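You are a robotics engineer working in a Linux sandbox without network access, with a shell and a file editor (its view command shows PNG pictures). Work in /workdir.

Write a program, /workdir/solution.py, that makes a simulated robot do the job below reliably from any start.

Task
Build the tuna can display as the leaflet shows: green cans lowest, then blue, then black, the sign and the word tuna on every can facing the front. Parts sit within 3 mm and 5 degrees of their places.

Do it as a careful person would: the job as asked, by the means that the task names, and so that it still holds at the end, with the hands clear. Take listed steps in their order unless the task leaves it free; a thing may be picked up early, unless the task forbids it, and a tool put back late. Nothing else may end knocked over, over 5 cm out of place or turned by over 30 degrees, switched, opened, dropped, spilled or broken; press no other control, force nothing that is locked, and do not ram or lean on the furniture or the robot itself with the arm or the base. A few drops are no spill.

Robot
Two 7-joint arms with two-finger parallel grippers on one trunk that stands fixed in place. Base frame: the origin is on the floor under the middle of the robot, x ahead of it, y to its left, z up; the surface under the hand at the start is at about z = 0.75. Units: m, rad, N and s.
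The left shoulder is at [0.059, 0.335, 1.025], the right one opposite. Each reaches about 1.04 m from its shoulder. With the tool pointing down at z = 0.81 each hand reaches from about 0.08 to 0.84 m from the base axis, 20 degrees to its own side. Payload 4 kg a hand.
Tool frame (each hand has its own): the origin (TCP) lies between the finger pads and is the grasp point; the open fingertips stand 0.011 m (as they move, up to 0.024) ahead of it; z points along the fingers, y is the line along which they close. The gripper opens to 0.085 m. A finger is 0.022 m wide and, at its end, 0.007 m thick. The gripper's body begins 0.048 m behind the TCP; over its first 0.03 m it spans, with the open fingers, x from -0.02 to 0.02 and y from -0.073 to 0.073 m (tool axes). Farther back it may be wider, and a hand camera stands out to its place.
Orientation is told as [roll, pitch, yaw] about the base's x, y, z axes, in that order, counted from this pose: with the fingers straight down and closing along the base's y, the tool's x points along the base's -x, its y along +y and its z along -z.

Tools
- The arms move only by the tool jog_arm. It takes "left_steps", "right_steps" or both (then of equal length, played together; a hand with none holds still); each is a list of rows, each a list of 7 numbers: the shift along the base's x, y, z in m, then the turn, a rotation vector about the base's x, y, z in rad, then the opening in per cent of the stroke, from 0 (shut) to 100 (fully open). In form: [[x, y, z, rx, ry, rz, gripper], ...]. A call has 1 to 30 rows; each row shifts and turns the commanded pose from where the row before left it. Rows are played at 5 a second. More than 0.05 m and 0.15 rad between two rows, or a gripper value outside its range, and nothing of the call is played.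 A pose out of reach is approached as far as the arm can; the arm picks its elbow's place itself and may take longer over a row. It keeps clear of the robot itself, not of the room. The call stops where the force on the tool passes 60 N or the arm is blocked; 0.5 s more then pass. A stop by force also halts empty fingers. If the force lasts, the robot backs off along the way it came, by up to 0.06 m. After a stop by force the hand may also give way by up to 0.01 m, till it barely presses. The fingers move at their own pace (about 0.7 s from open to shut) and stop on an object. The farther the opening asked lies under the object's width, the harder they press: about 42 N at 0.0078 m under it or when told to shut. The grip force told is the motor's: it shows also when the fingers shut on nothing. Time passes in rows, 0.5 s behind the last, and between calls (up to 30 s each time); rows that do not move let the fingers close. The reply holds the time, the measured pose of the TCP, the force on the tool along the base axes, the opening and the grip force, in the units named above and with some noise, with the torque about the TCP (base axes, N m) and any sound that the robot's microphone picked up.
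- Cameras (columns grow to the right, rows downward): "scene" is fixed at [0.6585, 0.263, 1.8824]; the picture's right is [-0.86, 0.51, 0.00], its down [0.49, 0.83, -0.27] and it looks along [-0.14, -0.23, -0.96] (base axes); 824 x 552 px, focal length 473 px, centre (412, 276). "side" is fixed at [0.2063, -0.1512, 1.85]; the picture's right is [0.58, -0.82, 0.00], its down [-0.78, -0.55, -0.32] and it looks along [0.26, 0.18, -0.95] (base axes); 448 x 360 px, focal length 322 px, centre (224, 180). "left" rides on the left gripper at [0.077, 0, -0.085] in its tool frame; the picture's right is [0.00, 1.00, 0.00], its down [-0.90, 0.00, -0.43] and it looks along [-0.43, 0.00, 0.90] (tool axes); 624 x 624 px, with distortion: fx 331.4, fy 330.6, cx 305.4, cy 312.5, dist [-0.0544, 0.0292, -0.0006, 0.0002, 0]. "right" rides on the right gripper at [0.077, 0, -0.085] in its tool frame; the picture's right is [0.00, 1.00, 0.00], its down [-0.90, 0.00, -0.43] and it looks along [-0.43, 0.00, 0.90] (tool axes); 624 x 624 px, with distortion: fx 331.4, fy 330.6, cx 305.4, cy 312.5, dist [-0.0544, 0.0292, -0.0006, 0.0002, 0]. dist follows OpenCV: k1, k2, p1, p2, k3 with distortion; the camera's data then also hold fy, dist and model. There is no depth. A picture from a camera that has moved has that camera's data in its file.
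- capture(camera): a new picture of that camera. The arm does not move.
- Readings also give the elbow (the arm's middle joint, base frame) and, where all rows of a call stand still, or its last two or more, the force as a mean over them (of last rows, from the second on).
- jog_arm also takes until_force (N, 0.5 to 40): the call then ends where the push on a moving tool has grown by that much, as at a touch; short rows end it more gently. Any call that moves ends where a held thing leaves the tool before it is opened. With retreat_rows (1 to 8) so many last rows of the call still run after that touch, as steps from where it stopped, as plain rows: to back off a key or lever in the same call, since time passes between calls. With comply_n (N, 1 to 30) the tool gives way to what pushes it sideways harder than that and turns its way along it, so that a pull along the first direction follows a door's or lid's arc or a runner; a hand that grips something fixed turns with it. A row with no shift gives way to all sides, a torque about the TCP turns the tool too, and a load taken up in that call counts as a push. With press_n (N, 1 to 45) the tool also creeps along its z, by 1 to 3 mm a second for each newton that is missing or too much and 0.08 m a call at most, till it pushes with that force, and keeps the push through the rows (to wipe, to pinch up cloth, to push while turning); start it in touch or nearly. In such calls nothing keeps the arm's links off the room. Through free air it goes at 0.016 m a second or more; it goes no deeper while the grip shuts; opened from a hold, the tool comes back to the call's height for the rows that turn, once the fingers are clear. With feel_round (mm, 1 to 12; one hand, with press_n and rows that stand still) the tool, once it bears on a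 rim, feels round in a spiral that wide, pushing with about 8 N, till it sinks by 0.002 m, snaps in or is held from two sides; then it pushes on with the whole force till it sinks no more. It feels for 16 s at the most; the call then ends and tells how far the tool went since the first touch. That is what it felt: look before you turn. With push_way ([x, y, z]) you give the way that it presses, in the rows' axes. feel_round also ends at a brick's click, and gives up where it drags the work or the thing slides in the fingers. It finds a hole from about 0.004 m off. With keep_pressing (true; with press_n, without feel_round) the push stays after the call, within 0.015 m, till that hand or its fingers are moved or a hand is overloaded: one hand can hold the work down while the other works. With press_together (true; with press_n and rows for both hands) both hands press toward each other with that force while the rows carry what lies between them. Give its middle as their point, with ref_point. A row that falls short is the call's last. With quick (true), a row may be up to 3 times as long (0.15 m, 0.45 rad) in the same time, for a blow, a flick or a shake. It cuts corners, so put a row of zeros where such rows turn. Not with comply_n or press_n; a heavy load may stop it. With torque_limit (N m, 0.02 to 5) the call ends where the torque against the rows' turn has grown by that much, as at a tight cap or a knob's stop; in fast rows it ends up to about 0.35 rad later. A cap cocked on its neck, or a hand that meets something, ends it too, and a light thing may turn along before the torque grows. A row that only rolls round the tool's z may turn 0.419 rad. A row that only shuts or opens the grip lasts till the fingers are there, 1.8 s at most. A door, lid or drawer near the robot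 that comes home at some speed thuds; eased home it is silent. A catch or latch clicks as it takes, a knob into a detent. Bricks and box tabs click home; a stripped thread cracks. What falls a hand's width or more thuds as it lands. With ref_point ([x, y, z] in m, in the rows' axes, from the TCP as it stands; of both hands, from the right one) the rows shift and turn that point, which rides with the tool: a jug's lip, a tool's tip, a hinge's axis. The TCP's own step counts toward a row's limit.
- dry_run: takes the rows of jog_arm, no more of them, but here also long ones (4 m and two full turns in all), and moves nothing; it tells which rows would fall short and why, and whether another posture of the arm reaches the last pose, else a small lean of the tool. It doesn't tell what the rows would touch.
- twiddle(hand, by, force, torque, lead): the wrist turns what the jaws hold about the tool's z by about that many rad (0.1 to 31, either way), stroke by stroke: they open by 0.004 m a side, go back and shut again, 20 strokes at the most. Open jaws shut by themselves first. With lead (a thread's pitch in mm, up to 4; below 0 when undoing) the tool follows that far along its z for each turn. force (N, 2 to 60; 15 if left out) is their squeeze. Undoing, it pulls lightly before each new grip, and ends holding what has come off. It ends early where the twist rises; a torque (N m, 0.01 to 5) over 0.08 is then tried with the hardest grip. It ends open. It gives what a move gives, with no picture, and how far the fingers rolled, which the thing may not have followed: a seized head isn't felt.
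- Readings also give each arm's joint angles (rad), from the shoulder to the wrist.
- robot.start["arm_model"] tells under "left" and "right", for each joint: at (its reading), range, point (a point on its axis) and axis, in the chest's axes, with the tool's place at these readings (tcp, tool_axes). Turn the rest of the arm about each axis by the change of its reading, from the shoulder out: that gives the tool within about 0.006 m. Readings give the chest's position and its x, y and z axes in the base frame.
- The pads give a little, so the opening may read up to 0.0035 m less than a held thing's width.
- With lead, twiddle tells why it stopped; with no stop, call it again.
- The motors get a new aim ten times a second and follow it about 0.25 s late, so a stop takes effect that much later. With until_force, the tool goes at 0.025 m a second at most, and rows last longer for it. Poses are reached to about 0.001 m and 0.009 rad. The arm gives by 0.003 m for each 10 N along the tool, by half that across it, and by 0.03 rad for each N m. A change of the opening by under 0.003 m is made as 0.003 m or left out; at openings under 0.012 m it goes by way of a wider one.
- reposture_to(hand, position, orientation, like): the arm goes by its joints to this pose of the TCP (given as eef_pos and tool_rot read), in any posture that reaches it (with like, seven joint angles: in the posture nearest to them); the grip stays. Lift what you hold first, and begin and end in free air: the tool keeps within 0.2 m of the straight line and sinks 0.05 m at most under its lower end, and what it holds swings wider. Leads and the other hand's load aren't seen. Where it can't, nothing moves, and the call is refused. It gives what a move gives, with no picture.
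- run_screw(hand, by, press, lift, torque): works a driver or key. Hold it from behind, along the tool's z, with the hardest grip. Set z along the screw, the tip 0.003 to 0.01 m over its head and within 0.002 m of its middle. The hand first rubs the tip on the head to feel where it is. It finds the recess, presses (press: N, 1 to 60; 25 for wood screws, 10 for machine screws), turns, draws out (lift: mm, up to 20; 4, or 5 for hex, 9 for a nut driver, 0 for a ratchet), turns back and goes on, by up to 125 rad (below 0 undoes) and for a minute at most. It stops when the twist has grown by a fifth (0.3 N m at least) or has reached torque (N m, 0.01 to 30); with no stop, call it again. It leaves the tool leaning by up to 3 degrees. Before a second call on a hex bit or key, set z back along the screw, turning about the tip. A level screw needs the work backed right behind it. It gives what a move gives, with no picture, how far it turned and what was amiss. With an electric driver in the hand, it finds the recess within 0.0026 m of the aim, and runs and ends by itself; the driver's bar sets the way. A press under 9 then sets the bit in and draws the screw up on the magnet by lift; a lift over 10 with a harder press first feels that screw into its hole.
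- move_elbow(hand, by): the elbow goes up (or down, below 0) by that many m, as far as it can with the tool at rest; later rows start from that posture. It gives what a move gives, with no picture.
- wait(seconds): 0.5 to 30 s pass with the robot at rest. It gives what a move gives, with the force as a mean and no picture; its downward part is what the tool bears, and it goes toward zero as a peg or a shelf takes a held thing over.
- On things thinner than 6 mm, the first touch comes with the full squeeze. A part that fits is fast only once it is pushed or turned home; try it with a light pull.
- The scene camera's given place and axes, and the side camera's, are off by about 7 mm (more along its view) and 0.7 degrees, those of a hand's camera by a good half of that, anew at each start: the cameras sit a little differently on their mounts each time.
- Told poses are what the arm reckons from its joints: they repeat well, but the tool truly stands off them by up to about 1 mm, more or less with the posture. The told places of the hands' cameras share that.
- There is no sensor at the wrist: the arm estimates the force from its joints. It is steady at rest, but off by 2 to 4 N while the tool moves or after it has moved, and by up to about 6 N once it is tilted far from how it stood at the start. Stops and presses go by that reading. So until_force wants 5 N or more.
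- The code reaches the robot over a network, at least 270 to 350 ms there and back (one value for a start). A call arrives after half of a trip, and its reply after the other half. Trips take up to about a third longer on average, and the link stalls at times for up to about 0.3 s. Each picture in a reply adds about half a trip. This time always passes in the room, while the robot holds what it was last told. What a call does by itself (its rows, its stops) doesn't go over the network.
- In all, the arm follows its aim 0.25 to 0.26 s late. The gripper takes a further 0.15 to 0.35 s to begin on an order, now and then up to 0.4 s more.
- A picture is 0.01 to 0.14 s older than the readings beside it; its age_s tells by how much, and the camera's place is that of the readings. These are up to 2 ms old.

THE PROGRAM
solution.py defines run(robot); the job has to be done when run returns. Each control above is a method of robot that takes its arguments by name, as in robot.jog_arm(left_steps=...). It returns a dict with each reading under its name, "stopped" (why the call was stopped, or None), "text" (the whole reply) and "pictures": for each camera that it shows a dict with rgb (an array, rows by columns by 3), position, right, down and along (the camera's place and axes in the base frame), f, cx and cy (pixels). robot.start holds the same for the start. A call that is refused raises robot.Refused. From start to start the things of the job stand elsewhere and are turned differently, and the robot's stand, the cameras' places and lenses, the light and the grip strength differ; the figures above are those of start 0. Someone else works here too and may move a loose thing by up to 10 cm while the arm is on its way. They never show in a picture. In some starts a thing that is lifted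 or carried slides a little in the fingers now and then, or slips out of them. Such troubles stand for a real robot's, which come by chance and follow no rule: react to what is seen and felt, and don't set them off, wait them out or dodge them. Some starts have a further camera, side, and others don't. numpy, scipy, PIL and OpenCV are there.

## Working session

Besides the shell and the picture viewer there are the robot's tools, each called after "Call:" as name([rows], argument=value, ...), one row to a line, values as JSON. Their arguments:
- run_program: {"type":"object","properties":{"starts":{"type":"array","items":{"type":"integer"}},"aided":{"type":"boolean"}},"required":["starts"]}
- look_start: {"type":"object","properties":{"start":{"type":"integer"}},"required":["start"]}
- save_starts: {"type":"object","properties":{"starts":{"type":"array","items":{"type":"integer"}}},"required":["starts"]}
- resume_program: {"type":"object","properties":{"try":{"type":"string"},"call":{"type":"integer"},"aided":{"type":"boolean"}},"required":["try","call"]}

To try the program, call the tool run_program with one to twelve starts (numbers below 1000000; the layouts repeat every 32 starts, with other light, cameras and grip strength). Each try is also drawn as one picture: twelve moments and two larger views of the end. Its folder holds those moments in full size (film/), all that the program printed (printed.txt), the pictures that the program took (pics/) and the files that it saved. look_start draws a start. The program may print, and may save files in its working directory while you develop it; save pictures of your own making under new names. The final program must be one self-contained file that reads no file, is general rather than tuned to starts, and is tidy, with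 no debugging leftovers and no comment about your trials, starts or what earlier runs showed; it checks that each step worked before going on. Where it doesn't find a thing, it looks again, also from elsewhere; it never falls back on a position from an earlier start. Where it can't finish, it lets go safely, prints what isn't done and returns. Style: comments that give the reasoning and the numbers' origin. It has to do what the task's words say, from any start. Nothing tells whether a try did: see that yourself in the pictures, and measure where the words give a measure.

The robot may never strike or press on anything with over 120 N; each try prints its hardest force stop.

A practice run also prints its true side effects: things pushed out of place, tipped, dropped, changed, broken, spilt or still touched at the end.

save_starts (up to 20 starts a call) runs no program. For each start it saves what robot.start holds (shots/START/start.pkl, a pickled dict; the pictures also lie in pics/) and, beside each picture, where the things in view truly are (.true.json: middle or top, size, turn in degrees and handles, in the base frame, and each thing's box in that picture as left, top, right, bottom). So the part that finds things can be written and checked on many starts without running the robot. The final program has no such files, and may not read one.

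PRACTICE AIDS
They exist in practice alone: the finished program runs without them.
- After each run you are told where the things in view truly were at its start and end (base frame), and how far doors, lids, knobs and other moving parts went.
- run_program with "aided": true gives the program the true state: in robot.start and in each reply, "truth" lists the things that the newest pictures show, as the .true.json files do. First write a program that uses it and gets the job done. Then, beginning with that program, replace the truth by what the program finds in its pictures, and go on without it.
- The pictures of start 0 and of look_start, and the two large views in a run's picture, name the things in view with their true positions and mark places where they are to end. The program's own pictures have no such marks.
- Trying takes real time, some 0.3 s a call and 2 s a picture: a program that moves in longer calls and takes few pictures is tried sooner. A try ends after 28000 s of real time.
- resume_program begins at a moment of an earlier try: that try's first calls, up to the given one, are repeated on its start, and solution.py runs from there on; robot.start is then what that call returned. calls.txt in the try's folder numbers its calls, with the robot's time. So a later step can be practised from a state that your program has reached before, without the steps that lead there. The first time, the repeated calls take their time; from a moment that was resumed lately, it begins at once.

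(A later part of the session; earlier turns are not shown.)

```bash
cd /workdir && cat src/a_geo.py
```

```text
"""Builds the tuna can display: post, green cans, long shelf, blue cans, short shelf,
black cans, sign, in the leaflet's order.

The fits leave less than a millimetre of play, so both hand cameras are calibrated first.
Every part is found by fitting the edges of its shape to pictures: on the table, again in
the fingers together with its place, and a last time after it has been let go. A part that
cannot go to its place with one grip is first set down nearer and turned.

Poses are 4 x 4 matrices in the base frame, in metres; angles are in degrees. A part's own
x points to its back, y to the left and z up, so at yaw 0 it faces the robot.
"""
import functools
import itertools
from collections import Counter
from dataclasses import dataclass, replace

import cv2
import numpy as np
from scipy import fft, ndimage, optimize
from scipy.spatial.transform import Rotation

MM = 0.001


# ---------------------------------------------------------------------------- poses

def shift(x=0.0, y=0.0, z=0.0):
    pose = np.eye(4)
    pose[:3, 3] = x, y, z
    return pose


def rotate(vector):
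    """The pose for a rotation vector in rad."""
    pose = np.eye(4)
    pose[:3, :3] = cv2.Rodrigues(np.array(vector, float))[0]
    return pose


def turn(axis, degrees):
    return rotate(np.eye(3)["xyz".index(axis)] * np.radians(degrees))


def inv(pose):
    return np.linalg.inv(pose)


def apply(pose, points):
    return np.asarray(points) @ pose[:3, :3].T + pose[:3, 3]


def origin(pose):
    return pose[:3, 3].copy()


def wrap(degrees):
    return (degrees + 180.0) % 360.0 - 180.0


def yaw_of(pose):
    return np.degrees(np.arctan2(-pose[0, 1], pose[1, 1]))


def tilt_of(pose):
    return np.degrees(np.arccos(np.clip(pose[2, 2], -1, 1)))


def rotation_between(a, b):
    return Rotation.from_matrix(b[:3, :3] @ a[:3, :3].T).as_rotvec()


def distance(a, b):
    return np.linalg.norm(origin(a) - origin(b))


def angle(a, b):
    return np.degrees(np.linalg.norm(rotation_between(a, b)))


def unit(vectors):
    return vectors / (np.linalg.norm(vectors, axis=-1, keepdims=True) + 1e-12)


def tool_pose(x, y, z, yaw=0.0, lean=0.0, roll=0.0):
    """Fingers down. Yaw 0 has the camera toward the robot; the hand leans to the camera's side."""
    down = np.diag([-1.0, 1.0, -1.0, 1.0])
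    return shift(x, y, z) @ turn("z", yaw) @ turn("y", -lean) @ turn("x", roll) @ down


def line(a, b, step=0.03, level=False, laps=0):
    """Poses from a to b, one for each row of jog_arm. The spin about the tool's own axis (or,
    to keep a load level, about the vertical) is kept apart from the rest of the rotation, so
    that whole laps can be added to it: the wrist may have to go the long way round."""
    axis = np.array([0.0, 0.0, -1.0]) if level else a[:3, 2]
    *vector, scalar = Rotation.from_rotvec(rotation_between(a, b)).as_quat()
    spin = 2 * np.arctan2(axis @ vector, scalar) + 2 * np.pi * laps
    rest = rotation_between(a, rotate(-spin * axis) @ b)
    swept = abs(spin) + np.linalg.norm(rest)
    rows = int(np.ceil(max(distance(a, b) / step, swept / 0.14, 1)))  # a row may turn 0.15 rad
    poses = []
    for s in np.arange(1, rows + 1) / rows:
        ahead = s * spin if level else spin
        pose = rotate(ahead * axis) @ rotate(s * rest) @ rotate((s * spin - ahead) * axis) @ a
        pose[:3, 3] = (1 - s) * origin(a) + s * origin(b)
        poses.append(pose)
    return poses


# ---------------------------------------------------------------------------- shapes

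class Boxes:
    """A solid made of boxes (x0, x1, y0, y1, z0, z1), given in mm."""

    def __init__(self, *boxes, spacing=3):
        corners = np.sort(np.array(boxes, float).reshape(-1, 3, 2), axis=2) * MM
        self.low, self.high = corners[..., 0], corners[..., 1]
        self.spacing = spacing * MM
        low, high = self.low.min(axis=0), self.high.max(axis=0)
        self.ball = (low + high) / 2, np.linalg.norm(high - low) / 2

    def distance(self, points):
        beyond = np.maximum(self.low[:, None] - points, points - self.high[:, None])
        outside = np.linalg.norm(np.maximum(beyond, 0), axis=2)
        return (outside + np.minimum(beyond.max(axis=2), 0)).min(axis=0)

    def hides(self, points, eye, grow):
        """For each point, whether the solid, grown by that much, is in the way to the eye."""
        ray = eye - points + 1e-12
        a = (self.low[:, None] - grow - points) / ray
        b = (self.high[:, None] + grow - points) / ray
        enter, leave = np.minimum(a, b).max(axis=2), np.maximum(a, b).min(axis=2)
        return (np.maximum(enter, 0) < np.minimum(leave, 1)).any(axis=0)

    def skin(self):
        """Points on the surface, closer together than the thinnest part is thick."""
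        points = []
        for low, high in zip(self.low, self.high):
            ticks = [np.linspace(a, b, int((b - a) / 0.009) + 2) for a, b in zip(low, high)]
            grid = np.stack(np.meshgrid(*ticks), axis=-1).reshape(-1, 3)
            points.append(grid[((grid == low) | (grid == high)).any(axis=1)])
        return np.concatenate(points)

    def ridges(self):
        """Points on the convex edges, the edges' directions, and their two faces' normals."""
        rows = []
        for (low, high), along in itertools.product(zip(self.low, self.high), range(3)):
            i, j = (along + 1) % 3, (along + 2) % 3
            count = int((high[along] - low[along]) / self.spacing)
            for si, sj in itertools.product((-1, 1), repeat=2):
                a, b = si * np.eye(3)[i], sj * np.eye(3)[j]
                for s in np.arange(1, count) / max(count, 1):
                    point = np.where(a + b > 0, high, low)
                    point[along] += s * (high[along] - low[along])
                    rows.append((point, np.eye(3)[along], a, b))
        points, ways, a, b = np.array(rows).transpose(1, 0, 2)
        free = np.all([self.distance(points + 0.2 * MM * probe) > 0
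                       for probe in (a + b, a - b, b - a)], axis=0)
        return points[free], ways[free], a[free], b[free]

    def ridges_seen(self, eye):
        points, _, a, b = self.ridges
        seen = ~self.hides(points + 0.05 * MM * (a + b), eye, 0)
        return [values[seen] for values in self.ridges]

    def edges(self, eye):
        """The edge points that the eye sees, and the edges' directions."""
        return self.ridges_seen(eye)[:2]


class Cylinder:
    """A solid round the z axis, given in mm."""

    def __init__(self, radius, bottom, top):
        self.radius, self.bottom, self.top = radius * MM, bottom * MM, top * MM
        self.ball = np.array([0, 0, bottom + top]) * MM / 2, np.hypot(radius, (top - bottom) / 2) * MM

    def distance(self, points):
        side = np.hypot(points[:, 0], points[:, 1]) - self.radius
        ends = np.maximum(self.bottom - points[:, 2], points[:, 2] - self.top)
        return (np.hypot(np.maximum(side, 0), np.maximum(ends, 0))
                + np.minimum(np.maximum(side, ends), 0))

    def hides(self, points, eye, grow):
        ray = eye - points + 1e-12
        a, b = (ray[:, :2] ** 2).sum(axis=1), (ray * points)[:, :2].sum(axis=1)
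        c = (points[:, :2] ** 2).sum(axis=1) - (self.radius + grow) ** 2
        root = np.sqrt(np.maximum(b * b - a * c, 0))
        ends = (np.array([[self.bottom - grow], [self.top + grow]]) - points[:, 2]) / ray[:, 2]
        enter = np.maximum((-b - root) / a, ends.min(axis=0))
        leave = np.minimum((-b + root) / a, ends.max(axis=0))
        return np.maximum(enter, 0) < np.minimum(leave, 1)

    def wall(self, radians, heights):
        radians, heights = np.broadcast_arrays(radians, heights)
        return np.stack([self.radius * np.cos(radians), self.radius * np.sin(radians), heights], -1)

    def skin(self):
        heights = np.linspace(self.bottom, self.top, int((self.top - self.bottom) / 0.02) + 2)
        return self.wall(np.radians(np.arange(0, 360, 15)), heights[:, None]).reshape(-1, 3)


@dataclass(eq=False)
class Thing:
    kind: str
    shape: object
    pose: np.ndarray

    def at(self, pose):
        return replace(self, pose=pose)

    def flipped(self, axis):
        """The same outline, half a turn round one of its own axes."""
        centre = shift(*self.shape.ball[0])
        return self.at(self.pose @ centre @ turn(axis, 180) @ inv(centre))

    def hides(self, points, eye, grow=1.5 * MM):
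        back = inv(self.pose)
        return self.shape.hides(apply(back, points), apply(back, eye), grow)

    @property
    def skin(self):
        return apply(self.pose, self.shape.skin)

    @property
    def middle(self):
        return apply(self.pose, self.shape.ball[0])


def clearance(points, things, margins=0.0, enough=0.06):
    """The smallest gap between the things and the points, each grown by its margin."""
    gap, margins = enough, np.broadcast_to(margins, len(points))
    for thing in things:
        local = (points - thing.pose[:3, 3]) @ thing.pose[:3, :3]
        centre, radius = thing.shape.ball
        offsets = local - centre
        near = np.einsum("ij,ij->i", offsets, offsets) < (radius + max(gap, 0) + margins) ** 2
        if near.any():
            gap = min(gap, (thing.shape.distance(local[near]) - margins[near]).min())
    return gap


# ---------------------------------------------------------------------------- the kit
# Sizes in mm, measured in calibrated close-up pictures.

PITCH = 60           # from pocket to pocket
POCKET = 54.7        # inner width, for cans of 53
RIM = 4              # height of the pockets' rims
ROW_X = -52.3        # the pockets' middle, from the post
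PLATE, SOCKET_TOP, SHELF_FLOOR, CAN_HEIGHT, POST_LENGTH = 14, 44, 7, 38, 164
SIGN_SOCKET = 20     # how far the sign goes down over the post
LABEL = Cylinder(25.65, 2, 34)  # a can's wall lies 1 mm inside its rims


class Can(Cylinder):
    def edges(self, eye):
        """The can's outline, the lid's two rings and the label's ends. The rest of the bare metal
        mirrors the room, so its edges come and go."""
        facing = np.arctan2(eye[1], eye[0])
        half = np.arccos(min(LABEL.radius / np.hypot(eye[0], eye[1]), 1))
        ring = np.radians(np.arange(-177, 180, 6))
        far, near = ring[abs(ring) > half], ring[abs(ring) < half - 0.15]
        arcs = [(far, 25.1, 37.2), (near, 25.1, 0.8), (ring[::2], 18.5, 35.7), (ring[::3], 11.5, 35.7),
                (near[::2], 25.65, 35.3), (near[1::2], 25.65, 33.9), (near, 25.65, 2.2)]
        points = [Cylinder(radius, 0, 0).wall(facing + arc, z * MM) for arc, radius, z in arcs]
        ways = [unit(np.cross([0, 0, 1], p)) for p in points]
        for rim, way in zip(points[:2], ways):  # the rims are beads 2 mm thick
            rim += MM * unit(np.cross(way, eye - rim))
        if half > 0.5:
            points += [LABEL.wall(facing + side, np.linspace(4, 32, 11) * MM) for side in (-half, half)]
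            ways += [np.tile([0.0, 0.0, 1.0], (22, 1))]
        return np.concatenate(points), np.concatenate(ways)


class Post(Boxes):
    def edges(self, eye):
        """It is so dark that only its outline shows: the edges with nothing of it behind them."""
        points, ways = super().edges(eye)
        outline = ~self.hides(points, 2 * points - eye, -0.05 * MM)
        return points[outline], ways[outline]


class Base(Boxes):
    def edges(self, eye):
        """The plate is rounded off by 2 mm, and its foot merges with its shadow: it has a sharp
        edge only where the line of sight grazes its top or a corner."""
        points, ways, a, b = self.ridges_seen(eye)
        on_a, on_b = (((eye - points) * normal).sum(axis=1, keepdims=True) for normal in (a, b))
        plate = points[:, 2] < (PLATE + 0.1) * MM
        sharp = ~plate | ((on_a * on_b < 0)[:, 0] & (points[:, 2] > 0))
        inset = 2 * MM * plate[:, None] * (a + b - unit(abs(on_b) * a + abs(on_a) * b))
        return (points - inset)[sharp], ways[sharp]


def pocket_rims(count, floor):
    front, back, top = ROW_X - POCKET / 2, ROW_X + POCKET / 2, floor + RIM
    middles = (np.arange(count) - (count - 1) / 2) * PITCH
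    end = middles[-1] + POCKET / 2 + PITCH - POCKET
    boxes = [(front - 2, front, -end, end, floor, top), (back, back + 2, -end, end, floor, top)]
    return boxes + [(front, back, a, b, floor, top)
                    for a, b in zip([-end, *(middles + POCKET / 2)], [*(middles - POCKET / 2), end])]


def collar(front, side, bottom, top):
    """The four walls round a hole that leaves the post, 12 by 30, a play of 0.6 all round."""
    return [(front, -6.6, -side, side, bottom, top), (6.6, 13, -side, side, bottom, top),
            (-6.6, 6.6, -side, -15.6, bottom, top), (-6.6, 6.6, 15.6, side, bottom, top)]


def shelf(count):
    rims = pocket_rims(count, SHELF_FLOOR)
    front, back, end = rims[0][0], rims[1][1], rims[0][3]
    return Boxes((front, back, -end, end, 0, SHELF_FLOOR), *rims,
                 *collar(back, 23, 0, SHELF_FLOOR + RIM))


# The base, the shelves and the sign have their origin on the post's axis, at their foot.
CAN = Can(26.5, 0, CAN_HEIGHT)
CANS = ("green can", "blue can", "black can")
SHAPES = {
    "base": Base((-92.2, 23.6, -135, 135, 0, PLATE), *pocket_rims(4, PLATE),
                 *collar(-12.5, 23.7, PLATE, SOCKET_TOP)),
    "post": Post((-6, 6, -15, 15, -80, 80), (-4, 4, -13, 13, -82, 82), spacing=2),  # chamfered ends
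    "long shelf": shelf(3),
    "short shelf": shelf(2),
    "sign": Boxes((-12, 12, -65, 65, 0, 50)),
    **dict.fromkeys(CANS, CAN),
}
KIT = Counter({"base": 1, "post": 1, "green can": 4, "long shelf": 1, "blue can": 3,
               "short shelf": 1, "black can": 2, "sign": 1})


def part(kind, pose):
    return Thing(kind, SHAPES[kind], pose)


# The bench has its origin on its back edge, behind the leaflet's middle. Walls run along that
# edge and the right one. The leaflet leans back by 30 degrees; SHEET is its face, from the foot.
TABLE_Z = 0.75
BENCH = Boxes((-415, 0, -603, 583, -25, 0), spacing=12)
SHEET = shift(-0.196, 0, 0.005) @ turn("y", -60)
SHEET_WIDTH, SHEET_HEIGHT = 0.42, 0.30
LEAFLET = Boxes((0, 300, -210, 210, -270, 0))
WALLS = Boxes((0, 500, -1000, 2000, -750, 2000), (-2000, 500, -1000, -603, -750, 2000))


# ---------------------------------------------------------------------------- the hand

def tip_ahead(opening):
    """How far the fingertips stand ahead of the TCP. They swing on links 57 mm long, which
    gives the 11 mm (open) to 24 mm (shut) of the gripper's description."""
    return np.sqrt(0.0572 ** 2 - (opening / 2 - 0.005) ** 2) - 0.0322


@functools.lru_cache(maxsize=None)
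def hand_pieces(opening_mm):
    """The hand in its tool frame, in mm, as measured in pictures from the other hand."""
    pad, tip = opening_mm / 2, tip_ahead(opening_mm * MM) / MM

    def link(y0, z0, y1, z1, half_width):
        pose = shift(0, y0 * MM, z0 * MM) @ turn("x", np.degrees(np.arctan2(z1 - z0, y1 - y0)))
        return Boxes((-half_width, half_width, 0, np.hypot(y1 - y0, z1 - z0), -6, 6)), pose

    finger = [(Boxes((-11, 11, pad, pad + 7, tip - 38, tip),
                     (-9, 9, pad + 7, pad + 12, tip - 42, tip - 5),
                     (-14, 14, pad + 5, pad + 28, tip - 53, tip - 40)), np.eye(4)),
              link(pad + 9, tip - 40, 13, -75, 20),
              link(pad + 24, tip - 41, 59, tip - 98, 14)]
    pieces = [(shape, turn("z", side) @ pose) for side in (0, 180) for shape, pose in finger]
    body = Boxes((-16, 16, -22, 22, -60, -47),       # palm
                 (-18, 18, -55, 55, -100, -60),
                 (-56, -30, -18, 18, -118, -80),     # box opposite the camera
                 (35, 72, -46, 46, -166, -134))      # housing at the wrist
    pieces += [(body, np.eye(4)), (Cylinder(39, -240, -98), np.eye(4)),
               (Cylinder(52, -355, -240), np.eye(4))]
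    return [Thing("hand", shape, pose) for shape, pose in pieces]


# The hand camera in the tool frame, as described; its case is a 26 mm cube behind the lens.
CAMERA_MOUNT = shift(0.0767, 0, -0.0843) @ turn("z", 90) @ turn("x", -25.5)
CAMERA_CASE = Thing("hand", Boxes((-13, 13, -13, 13, -27, 0)), CAMERA_MOUNT)
FULL_OPENING = 0.085


@functools.lru_cache(maxsize=None)
def hand_skin(opening_mm):
    """Points on the hand, and a margin for each: 1 mm at the fingertips, 15 mm at the wrist."""
    points = np.concatenate([piece.skin for piece in hand_pieces(opening_mm) + [CAMERA_CASE]])
    return points, MM + 0.04 * (tip_ahead(opening_mm * MM) - points[:, 2])


def hand_clearance(tool, opening, things, enough=0.02):
    points, margins = hand_skin(round(opening / MM))
    return clearance(apply(tool, points), things, margins, enough)
```

```bash
cd /workdir && cat src/b_vision.py src/c_find.py
```

```text
from a_geo import *  # DEV
# ---------------------------------------------------------------------------- pictures

class View:
    """A picture from a hand camera, with the camera's pose set right by its mount error."""

    def __init__(self, picture, opening, mount_error):
        self.rgb = np.asarray(picture["rgb"], np.float32)
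        self.focal = np.array([picture["f"], picture.get("fy", picture["f"])])
        self.centre = np.array([picture["cx"], picture["cy"]])
        self.distortion = picture.get("dist", np.zeros(5))
        axes = np.array([picture["right"], picture["down"], picture["along"]]).T
        self.told = shift(*picture["position"])
        self.told[:3, :3] = Rotation.from_matrix(axes).as_matrix()
        self.pose = self.told @ mount_error
        self.tool = self.told @ inv(CAMERA_MOUNT)
        self.hand = [p.at(self.tool @ p.pose) for p in hand_pieces(round(opening / MM))]

    @property
    def eye(self):
        return origin(self.pose)

    def would_see(self, tool, points, others):
        """Which points this camera would see with the tool at another pose."""
        back = self.tool @ inv(tool)
        return self.sees(apply(back, points), [other.at(back @ other.pose) for other in others], 3 * MM)

    def project(self, points):
        local = apply(inv(self.pose), points)
        depth = np.maximum(local[..., 2], 1e-3)
        x, y = np.clip(local[..., 0] / depth, -9, 9), np.clip(local[..., 1] / depth, -9, 9)
        k1, k2, p1, p2, k3 = self.distortion
        r2 = x * x + y * y
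        radial = 1 + r2 * (k1 + r2 * (k2 + r2 * k3))
        bent = np.stack([x * radial + 2 * p1 * x * y + p2 * (r2 + 2 * x * x),
                         y * radial + 2 * p2 * x * y + p1 * (r2 + 2 * y * y)], axis=-1)
        return bent * self.focal + self.centre

    def sees(self, points, others=(), grow=1.5 * MM):
        """Which points are in the picture and hidden neither by the hand nor by the others."""
        flat = np.reshape(points, (-1, 3))
        pixels = self.project(flat)
        seen = ((pixels > 5) & (pixels < np.array(self.rgb.shape[1::-1]) - 6)).all(axis=1)
        for thing in (*self.hand, *others):
            seen[seen] = ~thing.hides(flat[seen], self.eye, grow)
        return seen.reshape(np.shape(points)[:-1])

    def sample(self, pixels):
        grid = np.asarray(pixels, np.float32).reshape(len(pixels), -1, 2)
        colours = cv2.remap(self.rgb, grid, None, cv2.INTER_LINEAR, borderMode=cv2.BORDER_REPLICATE)
        return colours.reshape(*np.shape(pixels)[:-1], 3)

    def colours(self, points):
        return self.sample(self.project(points))

    def flatten(self, grid, others=(), grow=3 * MM):
        """The picture laid onto a grid of points, and where that is valid."""
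        seen = self.sees(grid[::4, ::4], others, grow).repeat(4, axis=0).repeat(4, axis=1)
        seen = ndimage.minimum_filter(seen[:grid.shape[0], :grid.shape[1]], 7)
        return self.colours(grid), seen


def plane_grid(pose, x_range, y_range, step):
    x, y = np.meshgrid(np.arange(*x_range, step), np.arange(*y_range, step), indexing="ij")
    return apply(pose, np.stack([x, y, 0 * x], axis=-1))


def small_move(values):
    return shift(*values[:3]) @ rotate(values[3:6])


def contrast(rgb):
    """A grey picture without its shading."""
    grey = cv2.GaussianBlur(rgb.mean(axis=2), None, 1.0)
    return np.clip(128 * grey / (cv2.GaussianBlur(grey, None, 12) + 1), 0, 255).astype(np.uint8)


def match_corners(a, b, valid, spacing):
    """Corners in the valid part of picture a, and where they are in picture b."""
    spots = cv2.goodFeaturesToTrack(a, 60, 0.05, spacing, mask=valid.astype(np.uint8), blockSize=7)
    if spots is None:
        return np.zeros((2, 0, 2))
    a, b = (np.where(ndimage.maximum_filter(valid, 25), flat, 128).astype(np.uint8) for flat in (a, b))
    flow = dict(winSize=(25, 25), maxLevel=3)
    there = cv2.calcOpticalFlowPyrLK(a, b, spots, None, **flow)[0]
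    back = cv2.calcOpticalFlowPyrLK(b, a, there, None, **flow)[0]
    good = np.linalg.norm(back - spots, axis=2)[:, 0] < 0.3
    return np.array([spots[good, 0], there[good, 0]], float)


def calibrate(views, sheet):
    """The camera's mount error, from several views of the leaflet, whose face is the xy plane
    of sheet. With the right error, all views put a printed corner at one spot of one plane.
    Also gives what scatter is left, in m."""
    step = 0.6 * MM
    grid = plane_grid(sheet, (0, SHEET_HEIGHT), (-SHEET_WIDTH / 2, SHEET_WIDTH / 2), step)
    flats = [view.flatten(grid, grow=8 * MM) for view in views]
    flats = [(contrast(rgb), ndimage.minimum_filter(seen, 25)) for rgb, seen in flats]

    def rays(view, spots):
        points = apply(sheet, np.c_[spots[:, ::-1] * step - [0, SHEET_WIDTH / 2], 0 * spots[:, 0]])
        return apply(inv(view.pose), points)

    pairs = []
    for (a, (flat_a, seen_a)), (b, (flat_b, seen_b)) in itertools.combinations(zip(views, flats), 2):
        here, there = match_corners(flat_a, flat_b, seen_a & seen_b, 16)
        if len(here) >= 5:
            pairs.append(((a, rays(a, here)), (b, rays(b, there))))
    if len(pairs) < len(views):
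        return np.eye(4), 1.0

    def misses(values):
        to_plane = inv(sheet @ small_move([0, 0, *values[6:], 0]))

        def hits(view, ways):
            camera = to_plane @ view.told @ small_move(values)
            ways = ways @ camera[:3, :3].T
            return camera[:2, 3] - ways[:, :2] * camera[2, 3] / ways[:, 2:]

        return np.concatenate([hits(*a) - hits(*b) for a, b in pairs]).ravel() / MM

    values = optimize.least_squares(misses, np.zeros(9), loss="soft_l1", x_scale=0.005).x
    result = optimize.least_squares(misses, values, loss="cauchy", f_scale=0.4, x_scale=0.005)
    return small_move(result.x), np.median(abs(result.fun)) * MM


# ---------------------------------------------------------------------------- fitting edges

FAINT_EDGE = 0.03    # change of brightness per pixel that counts half; grain gives about 0.01


def edge_profiles(thing, view, others, frame, reach):
    """For each edge point in view: how steeply the picture gets brighter across it, in steps of
    half a pixel up to reach, and by how many pixels each small move of frame shifts it."""
    points, ways = thing.shape.edges(apply(inv(thing.pose), view.eye))
    points, ways = apply(thing.pose, points), ways @ thing.pose[:3, :3].T
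    seen = view.sees(points, others)
    points, ways = points[seen], ways[seen]
    if not seen.any():
        return np.zeros((0, 4 * reach + 1)), np.zeros((0, 6))
    pixels = view.project(points)
    along = unit(view.project(points + 1e-4 * ways) - pixels)
    across = along[:, ::-1] * [1, -1]
    offsets = np.arange(-2 * reach - 6, 2 * reach + 7) / 2
    lines = pixels[:, None] + offsets[:, None] * across[:, None]
    profile = np.mean([view.sample(lines + s * along[:, None]) for s in range(-2, 3)], axis=0)
    slope = 2 * ndimage.gaussian_filter1d(profile, 1.6, axis=1, order=1)
    level = ndimage.uniform_filter1d(profile.mean(axis=2), 25, axis=1) + 20
    if reach <= 6:  # one level for the whole profile leaves its peaks exactly where they are
        level = level.mean(axis=1, keepdims=True)
    strength = np.copysign(np.sqrt((slope ** 2).mean(axis=2)) / level, slope.sum(axis=2))[:, 6:-6]
    axes = frame[:3, :3].T
    moves = [*axes, *(np.cross(axis, points - origin(frame)) for axis in axes)]
    shifts = [((view.project(points + 1e-5 * m) - pixels) * across).sum(axis=1) / 1e-5 for m in moves]
    return strength, np.stack(shifts, axis=1)


def saturate(strength):
    return strength ** 2 / (strength ** 2 + FAINT_EDGE ** 2)


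def all_profiles(thing, views, others, axes, reach):
    """Also gives a function that moves the thing along and about the axes, set at its middle."""
    frame = axes.copy()
    frame[:3, 3] = thing.middle
    slopes, shifts = zip(*(edge_profiles(thing, view, others, frame, reach) for view in views))
    return (np.concatenate(slopes), np.concatenate(shifts),
            lambda values: thing.at(frame @ small_move(values) @ inv(frame) @ thing.pose))


def try_poses(thing, views, others, axes, slide, twist):
    """Parallel edges lie only 2 to 5 mm apart, so all poses are tried, on ever finer grids."""
    span, coarseness = np.array([slide, slide, np.radians(twist)]), np.inf
    while coarseness > 2:
        _, shifts, _ = all_profiles(thing, views, others, axes, 1)
        if len(shifts) < 20:
            break
        sweep = abs(shifts[:, [0, 1, 5]]) * span
        reach = int(min(sweep.sum(axis=1).max(), 150)) + 2
        slopes, shifts, moved = all_profiles(thing, views, others, axes, reach)
        some = np.arange(0, len(shifts), 1 + len(shifts) // 700)
        counts = np.clip(np.ceil(np.percentile(sweep, 90, axis=0) / 1.5), 0, 9).astype(int)
        coarseness = max((np.percentile(sweep, 90, axis=0) / np.maximum(counts, 1)).max(), 1)
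        table = ndimage.maximum_filter1d(saturate(slopes[some]), int(coarseness) | 1, axis=1)
        table = ndimage.gaussian_filter1d(table, 0.6 * coarseness, axis=1)
        tries = np.array(list(itertools.product(
            *(np.arange(-n, n + 1) * s / max(n, 1) for n, s in zip(counts, span)))))
        places = (2 * (tries @ shifts[some][:, [0, 1, 5]].T + reach) + 0.5).astype(np.int16)
        scores = table[np.arange(len(some)), np.clip(places, 0, 4 * reach)].mean(axis=1)
        x, y, spin = tries[np.argmax(scores - 0.01 * ((tries / (span + 1e-9)) ** 2).sum(axis=1))]
        thing, span = moved([x, y, 0, 0, 0, spin]), span / 3
    return thing


def refine(thing, views, others, axes, twist, firm):
    """Robust least squares on the nearest peak of each profile. Blur lets bright things look
    larger and dark ones smaller, by about 0.2 pixels: that is a seventh unknown."""
    prior = 1 / np.array([0.005, 0.005, firm[0], *np.radians([firm[1], firm[1], max(twist, 0.01)]), 0.25])
    total = np.zeros(7)
    for allowed, reach in ((0.8 * MM, 10), (0.5 * MM, 6), (0.3 * MM, 4), (0.15 * MM, 4), (0.1 * MM, 4)):
        slopes, shifts, moved = all_profiles(thing, views, others, axes, reach)
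        if len(shifts) < 20:
            return thing, 0.0
        tolerance = np.hypot(0.6, allowed * np.linalg.norm(shifts[:, :3], axis=1))
        offsets = np.arange(1 - 2 * reach, 2 * reach) / 2
        left, here, right = abs(slopes[:, :-2]), abs(slopes[:, 1:-1]), abs(slopes[:, 2:])
        peaks = (here >= left) & (here > right)
        nearness = np.exp(-0.5 * (offsets / (1.5 * tolerance[:, None])) ** 2)
        best = np.argmax(peaks * np.minimum(here, 3 * FAINT_EDGE) * nearness, axis=1)
        left, here, right, peak, slope = (values[np.arange(len(best)), best]
                                          for values in (left, here, right, peaks, slopes[:, 1:-1]))
        shifts = np.c_[shifts, -np.sign(slope)]
        miss = (offsets[best] + 0.25 * peak * (right - left) / (2 * here - left - right + 1e-9)
                - shifts[:, 6] * (0.2 + total[6]))
        found = peak * saturate(here)
        # Neighbouring points share their errors, so that ten count as about one.
        weight = found / (1 + (miss / tolerance) ** 2) ** 2 / (10 * 0.5 ** 2)
        values = np.linalg.solve(shifts.T * weight @ shifts + np.diag(prior ** 2),
                                 shifts.T @ (weight * miss) - prior ** 2 * total)
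        total += values
        thing = moved(values)
    return thing, np.mean(found * (abs(miss) < 2 * tolerance))


def fit(thing, views, others=(), axes=np.eye(4), slide=8 * MM, twist=5.0, firm=(0.3 * MM, 0.1)):
    """Moves a thing till its edges lie on those in the pictures. It is searched for in the xy
    plane of axes (the table, or the finger pads) as far as slide and twist; it leaves that plane
    by about firm (m, degrees). Gives the thing and the share of its edges that were found."""
    if thing.kind in CANS and abs(thing.pose[:3, 2] @ axes[:3, 2]) > 0.9:
        twist = 0  # its outline doesn't tell that
    levels = (0, -firm[0], firm[0]) if firm[0] >= MM else (0,)
    starts = [try_poses(thing.at(shift(*level * axes[:3, 2]) @ thing.pose), views, others, axes, slide, twist)
              for level in levels]
    near, *far = (refine(start, views, others, axes, twist, firm) for start in (thing, *starts))
    far = max(far, key=lambda found: found[1])
    return far if far[1] > near[1] + 0.01 + 8 * distance(far[0].pose, near[0].pose) else near


def track_label(can, before, guess, view):
    """Follows a can's print from the view before into a new one, where the can is near the guess.
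    That tells its distance far better than its outline does. Gives the can, or None."""
    step, eye = 0.3 * MM, apply(inv(can.pose), before.eye)

    def wall(spots):
        radians = np.arctan2(eye[1], eye[0]) + (spots[..., 0] - 110) * step / LABEL.radius
        return LABEL.wall(radians, spots[..., 1] * step)

    grid = wall(np.stack(np.meshgrid(np.arange(220), np.arange(126)), axis=-1))
    facing = (unit(eye - grid) * unit(grid * [1, 1, 0])).sum(axis=2)
    valid = (facing > 0.3) & (abs(grid[..., 2] - 18 * MM) < 12 * MM)
    known = contrast(before.colours(apply(can.pose, grid)))
    for _ in range(3):
        here, there = match_corners(known, contrast(view.colours(apply(guess.pose, grid))), valid, 6)
        if len(here) < 12:
            return None
        pixels = view.project(apply(guess.pose, wall(there)))
        result = optimize.least_squares(
            lambda values: (view.project(apply(guess.pose @ small_move(values), wall(here))) - pixels).ravel(),
            np.zeros(6), loss="cauchy", f_scale=0.3, x_scale=[MM] * 3 + [0.03] * 3)
        guess = guess.at(guess.pose @ small_move(result.x))
    track_label.info = len(here), np.median(abs(result.fun))  # DEV
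    return guess if np.median(abs(result.fun)) < 0.4 else None


from b_vision import *  # DEV
# ---------------------------------------------------------------------------- finding things

class Search:
    """Slides outlines over a patch of the table. For each height, all pictures are laid onto
    the level plane there: only edges that truly are at that height come to lie on each other."""

    def __init__(self, views, x_range, y_range, step, others=()):
        self.views, self.step, self.others = views, step, others
        self.grid = plane_grid(np.eye(4), x_range, y_range, step)
        self.fields = {}

    def field(self, level):
        """The edges at a height, as complex numbers whose angle is twice their direction."""
        if level not in self.fields:
            total, count = 0, 0.3
            for view in self.views:
                rgb, seen = view.flatten(self.grid + [0, 0, level * self.step], self.others)
                rgb = cv2.GaussianBlur(rgb, None, 0.8)
                dx, dy = np.gradient(rgb, axis=(0, 1))
                faint = FAINT_EDGE * (cv2.blur(rgb.mean(axis=2), (7, 7)) + 20)
                edge = ((dy - 1j * dx) ** 2).mean(axis=2) / ((dx ** 2 + dy ** 2).mean(axis=2) + faint ** 2)
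                total, count = total + seen * edge, count + seen
            self.fields[level] = (total / count).astype(np.complex64)
        return self.fields[level]

    def best(self, guesses, count):
        """The best places for a thing, which is given over the origin in each way it may lie."""
        rows, columns = self.grid.shape[:2]
        scores = np.zeros((len(guesses), rows, columns), np.float32)
        for score, guess in zip(scores, guesses):
            eyes = apply(inv(guess.pose), [[-1, side, TABLE_Z + 2] for side in (-0.5, 0.5)])
            points, ways = map(np.concatenate, zip(*map(guess.shape.edges, eyes)))
            points, ways = apply(guess.pose, points), ways @ guess.pose[:3, :3].T
            level = np.flatnonzero(abs(ways[:, 2]) < 0.5)
            some = level[::1 + len(level) // 90]
            for (i, j, k), (x, y, _) in zip(np.rint(points[some] / self.step).astype(int), ways[some]):
                moved = self.field(k)[max(i, 0):max(rows + i, 0), max(j, 0):max(columns + j, 0)]
                score[max(-i, 0):max(rows - i, 0), max(-j, 0):max(columns - j, 0)] += (
                    moved * np.complex64((x - 1j * y) ** 2 / len(some))).real
        top = scores.max(axis=0)
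        peaks = np.argwhere((top == ndimage.maximum_filter(top, 9)) & (top > 0.15))
        peaks = sorted(map(tuple, peaks), key=lambda peak: -top[peak])[:count]
        guesses = [guesses[scores[:, i, j].argmax()] for i, j in peaks]
        self.last = [top[p] for p in peaks]  # DEV
        return [guess.at(shift(*self.grid[peak]) @ guess.pose) for guess, peak in zip(guesses, peaks)]


def find_bench(views):
    search = Search(views, (0.2, 1.2), (-0.9, 0.9), 6 * MM)
    guesses = search.best([Thing("bench", BENCH, shift(z=TABLE_Z))], 3)
    fits = [fit(guess, views, slide=0.02, twist=0) for guess in guesses]
    return max(fits, key=lambda found: found[1], default=(None, 0.0))


# The print is the same on all cans: from and to in degrees from the middle of the front (the
# fish and the word tuna, between two dashed lines), bottom and top in mm, and how dense it is.
WHITE_PRINT = [(-152, -99, 7, 30, 0.9),                              # table of nutrients
               (93, 137, 9, 28, 1.0), (98, 130, 14, 25, -0.6)]       # bar code
INK_PRINT = [(-81, -72, 5, 33, 0.5), (71, 80, 5, 33, 0.5),           # dashed lines
             (-58, -56, 15, 27, 0.4), (-41, -39, 15, 27, 0.4),       # fish
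             (-27, -21, 21, 33, 1.0),                                # t
             (-13, -7, 21, 31, 1.0), (-2, 4, 21, 31, 1.0),           # u
             (11, 17, 21, 31, 1.0), (23, 29, 21, 31, 1.0),           # n
             (35, 46, 21, 31, 0.5), (46, 52, 21, 31, 1.0),           # a
             (-30, 58, 14, 18, 0.3)]                                 # flavour


@functools.lru_cache(maxsize=None)
def label_print(kind):
    """The label's brightness, by mm and degree. The ink is light on black and else dark."""
    sheet = np.zeros((CAN_HEIGHT, 360))
    for patches, sign in ((WHITE_PRINT, 1), (INK_PRINT, 0.8 if kind == "black can" else -0.6)):
        for left, right, bottom, top, density in patches:
            sheet[bottom:top, 180 + left:180 + right] += sign * density
    return sheet


def label_edges(sheet):
    """The steps along the label: unlike its brightness, they don't change with gloss and shade."""
    return ndimage.gaussian_filter(sheet, (1, 2), order=(0, 1), mode=("nearest", "wrap"))[5:32]


def read_label(can, views, others=()):
    """Unrolls the can's wall. Gives the can with its true turn, and how well the print
    matches, as a correlation."""
    wall = LABEL.wall(np.radians(np.arange(0.5, 360)), np.arange(0.5, CAN_HEIGHT)[:, None] * MM)
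    points, normals = apply(can.pose, wall), unit(wall * [1, 1, 0]) @ can.pose[:3, :3].T
    edges, weight = 0, 1e-9
    for view in views:
        facing = (unit(view.eye - points) * normals).sum(axis=2)
        seen = view.sees(points[:, ::4], others).repeat(4, axis=1)
        seen = ndimage.minimum_filter(seen, (3, 9), mode=("nearest", "wrap"))
        sharpness = (seen * np.maximum(facing - 0.2, 0) / distance(view.pose, can.pose))[5:32] ** 2
        red = view.colours(points)[..., 0]  # green and blue differ most from white in red
        edges, weight = edges + label_edges(np.log(red + 20)) * sharpness, weight + sharpness
    if weight.max() < 0.1:
        return can, 0.0
    edges, model, weight = edges / weight, label_edges(label_print(can.kind)), np.sqrt(weight)

    def slide(a, b):
        return fft.irfft((fft.rfft(a) * fft.rfft(b).conj()).sum(axis=0))

    match = slide(weight * edges, model) / np.sqrt(slide(weight, model ** 2 + 1e-4)
                                                   * (weight * edges ** 2).sum())
    read_label.second = np.roll(match,-match.argmax())[7:-7].max()  # DEV
    return can.at(can.pose @ turn("z", match.argmax())), match.max()


def tint(thing, views, others, points, normals):
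    """How much greener, bluer and brighter than the table round it these points of a thing
    are, as logarithms. Views from the side count less: gloss washes the colours out there."""
    points, normals = apply(thing.pose, points), normals @ thing.pose[:3, :3].T
    radius = thing.shape.ball[1] + (0.025 if thing.middle[2] < TABLE_Z + 0.03 else 0.09)
    ring = Cylinder(radius / MM, 0, 0).wall(np.arange(0, 6.3, 0.1), TABLE_Z)
    ring[:, :2] += thing.middle[:2]
    total, weight = np.zeros(3), 1e-9
    for view in views:
        facing = (unit(view.eye - points) * normals).sum(axis=1) * view.sees(points, others)
        seen, bare = facing > max(0.2, 0.6 * facing.max()), view.sees(ring, [thing, *others])
        if seen.sum() > 10 and bare.sum() > 5:
            table = np.log(view.colours(ring[bare]) + 10)
            table = np.median(table[table[:, 0] >= np.median(table[:, 0])], axis=0)  # not the wall
            red, green, blue = (np.log(view.colours(points[seen]) + 10) - table).mean(axis=0)
            share = (facing[seen] ** 6).sum() / distance(view.pose, thing.pose) ** 2
            total += share * np.array([green - (red + blue) / 2, blue - red, green])
            weight += share
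    return total / weight


def recognise_sign(sign, views, others):
    """The sign is cream in front and else blue. Its title is darker than the line below, and
    its socket darker than its top."""

    def patch(x, y, z, normal):
        points = np.array(list(itertools.product(*(np.arange(a, b + 1) * MM for a, b in (x, y, z)))))
        return tint(sign, views, others, points, np.array(normal))

    def darker(a, b):
        return b[2] - a[2] if a.any() and b.any() else 0.0

    blue = [patch((x, x), (-55, 55), (8, 42), [x / 12, 0, 0])[1] for x in (-12, 12)]
    rims = [patch((-8, 8), (25, 55), (z, z), [0, 0, z / 25 - 1]) for z in (0, 50)]
    holes = [patch((-3, 3), (-10, 10), (z, z), [0, 0, z / 25 - 1]) for z in (0, 50)]
    if not any(blue) or max(*blue, rims[0][1], rims[1][1]) < 0.25:
        return None
    x = 12 if (blue[0] > 0.25 if blue[0] else blue[1] < 0.25) else -12
    lines = [patch((x, x), (-52, 52), z, [x / 12, 0, 0]) for z in ((15, 22), (28, 35))]
    upright = darker(lines[1], lines[0]) + darker(holes[0], rims[0]) - darker(holes[1], rims[1])
    recognise_sign.info = np.array([darker(lines[1], lines[0]), darker(holes[0], rims[0]), darker(holes[1], rims[1])])  # DEV
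    sign = sign.flipped("z") if x > 0 else sign
    return sign if upright + 0.15 * sign.pose[2, 2] > 0 else sign.flipped("x")


def recognise(thing, views, others):
    """Checks a fitted shape by its colours. Gives the part as it truly lies, or None. The limits
    lie midway between the tints of the parts and that of the bare table, which is 0."""
    if thing.kind == "sign":
        return recognise_sign(thing, views, others)
    if thing.kind in CANS:
        wall = LABEL.wall(np.arange(0, 6.3, 0.1), np.arange(5, 32, 3)[:, None] * MM).reshape(-1, 3)
        green, blue, _ = tint(thing, views, others, wall, unit(wall * [1, 1, 0]))
        can = part("green can" if green > 0.05 else "blue can" if blue > 0.16 else "black can", thing.pose)
        (can, match), (flipped, other) = (read_label(way, views, others) for way in (can, can.flipped("x")))
        return None if max(match, other) < 0.4 else flipped if other > match + 0.1 * can.pose[2, 2] else can
    skin = thing.shape.skin
    _, blue, light = tint(thing, views, others, 0.8 * skin + 0.2 * skin.mean(axis=0), thing.pose[2, :3])
    fitting = {"post": blue < -0.15, "base": blue > 0.25}.get(thing.kind, light > -0.1)
    return thing if fitting else None


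def attitudes(kind):
    """How a part is laid out, and how else its outline may stand once it has been dropped."""
    up, flat, on_side = np.eye(4), turn("y", 90), turn("x", -90)
    return {"post": [flat, on_side], "sign": [up, flat, on_side]}.get(kind, [up, flat] if kind in CANS else [up])


def resting(kind, attitude):
    """A part on the table, with its middle over the origin."""
    thing = part(kind, attitude)
    return thing.at(shift(*-thing.middle[:2], TABLE_Z - thing.skin[:, 2].min()) @ attitude)


def levelled(thing):
    """The attitude in which a tilted part would come to rest on the table."""
    up = thing.pose[2, :3]
    rolls = thing.kind in CANS and abs(up[2]) < 0.7
    up = thing.pose[:3, :3] @ unit(up * ([1, 1, 0] if rolls else abs(up) == abs(up).max()))
    return rotate(unit(np.cross(up, [0, 0, 1])) * np.arccos(min(up[2], 1))) @ thing.pose


def overlap(thing, others):
    """Whether the thing reaches more than 2 mm into one of the others."""
    skin = thing.shape.skin
    return clearance(apply(thing.pose, skin - 2 * MM * np.sign(skin - thing.shape.ball[0])), others) < 0


GOOD_FIT = 0.5  # true parts show 0.6 to 0.85 of their edges


def find_parts(search, wanted, known, fallen=False):
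    """Those of the wanted kinds that are in sight besides the known things. One shelf's outline
    half fits the other shelf, so the clearest fits claim their spots first."""
    fits, wanted = [], list(wanted)
    for kind, count in Counter(CANS[0] if kind in CANS else kind for kind in wanted).items():
        for attitude in attitudes(kind)[:None if fallen else 1]:
            span = 1 if kind in CANS and attitude[2, 2] > 0.9 else 180 if kind in ("post", "sign", *CANS) else 360
            guesses = [resting(kind, turn("z", yaw) @ attitude) for yaw in range(0, span, 4)]
            guesses = [guess for guess in search.best(guesses, count + len(known) + 9) if not overlap(guess, known)]
            fits += [fit(guess, search.views, known, slide=4 * MM, twist=3) for guess in guesses[:count + 9]]
    likely = [thing for thing, quality in sorted(fits, key=lambda pair: -pair[1]) if quality > GOOD_FIT]
    found = []
    for thing in likely:
        if not overlap(thing, found):
            nearby = [other for other in likely if other.kind in CANS and not overlap(other, [thing])]
            thing = recognise(thing, search.views, known + nearby)
            if thing and thing.kind in wanted:
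                wanted.remove(thing.kind)
                found.append(thing)
    return found
```

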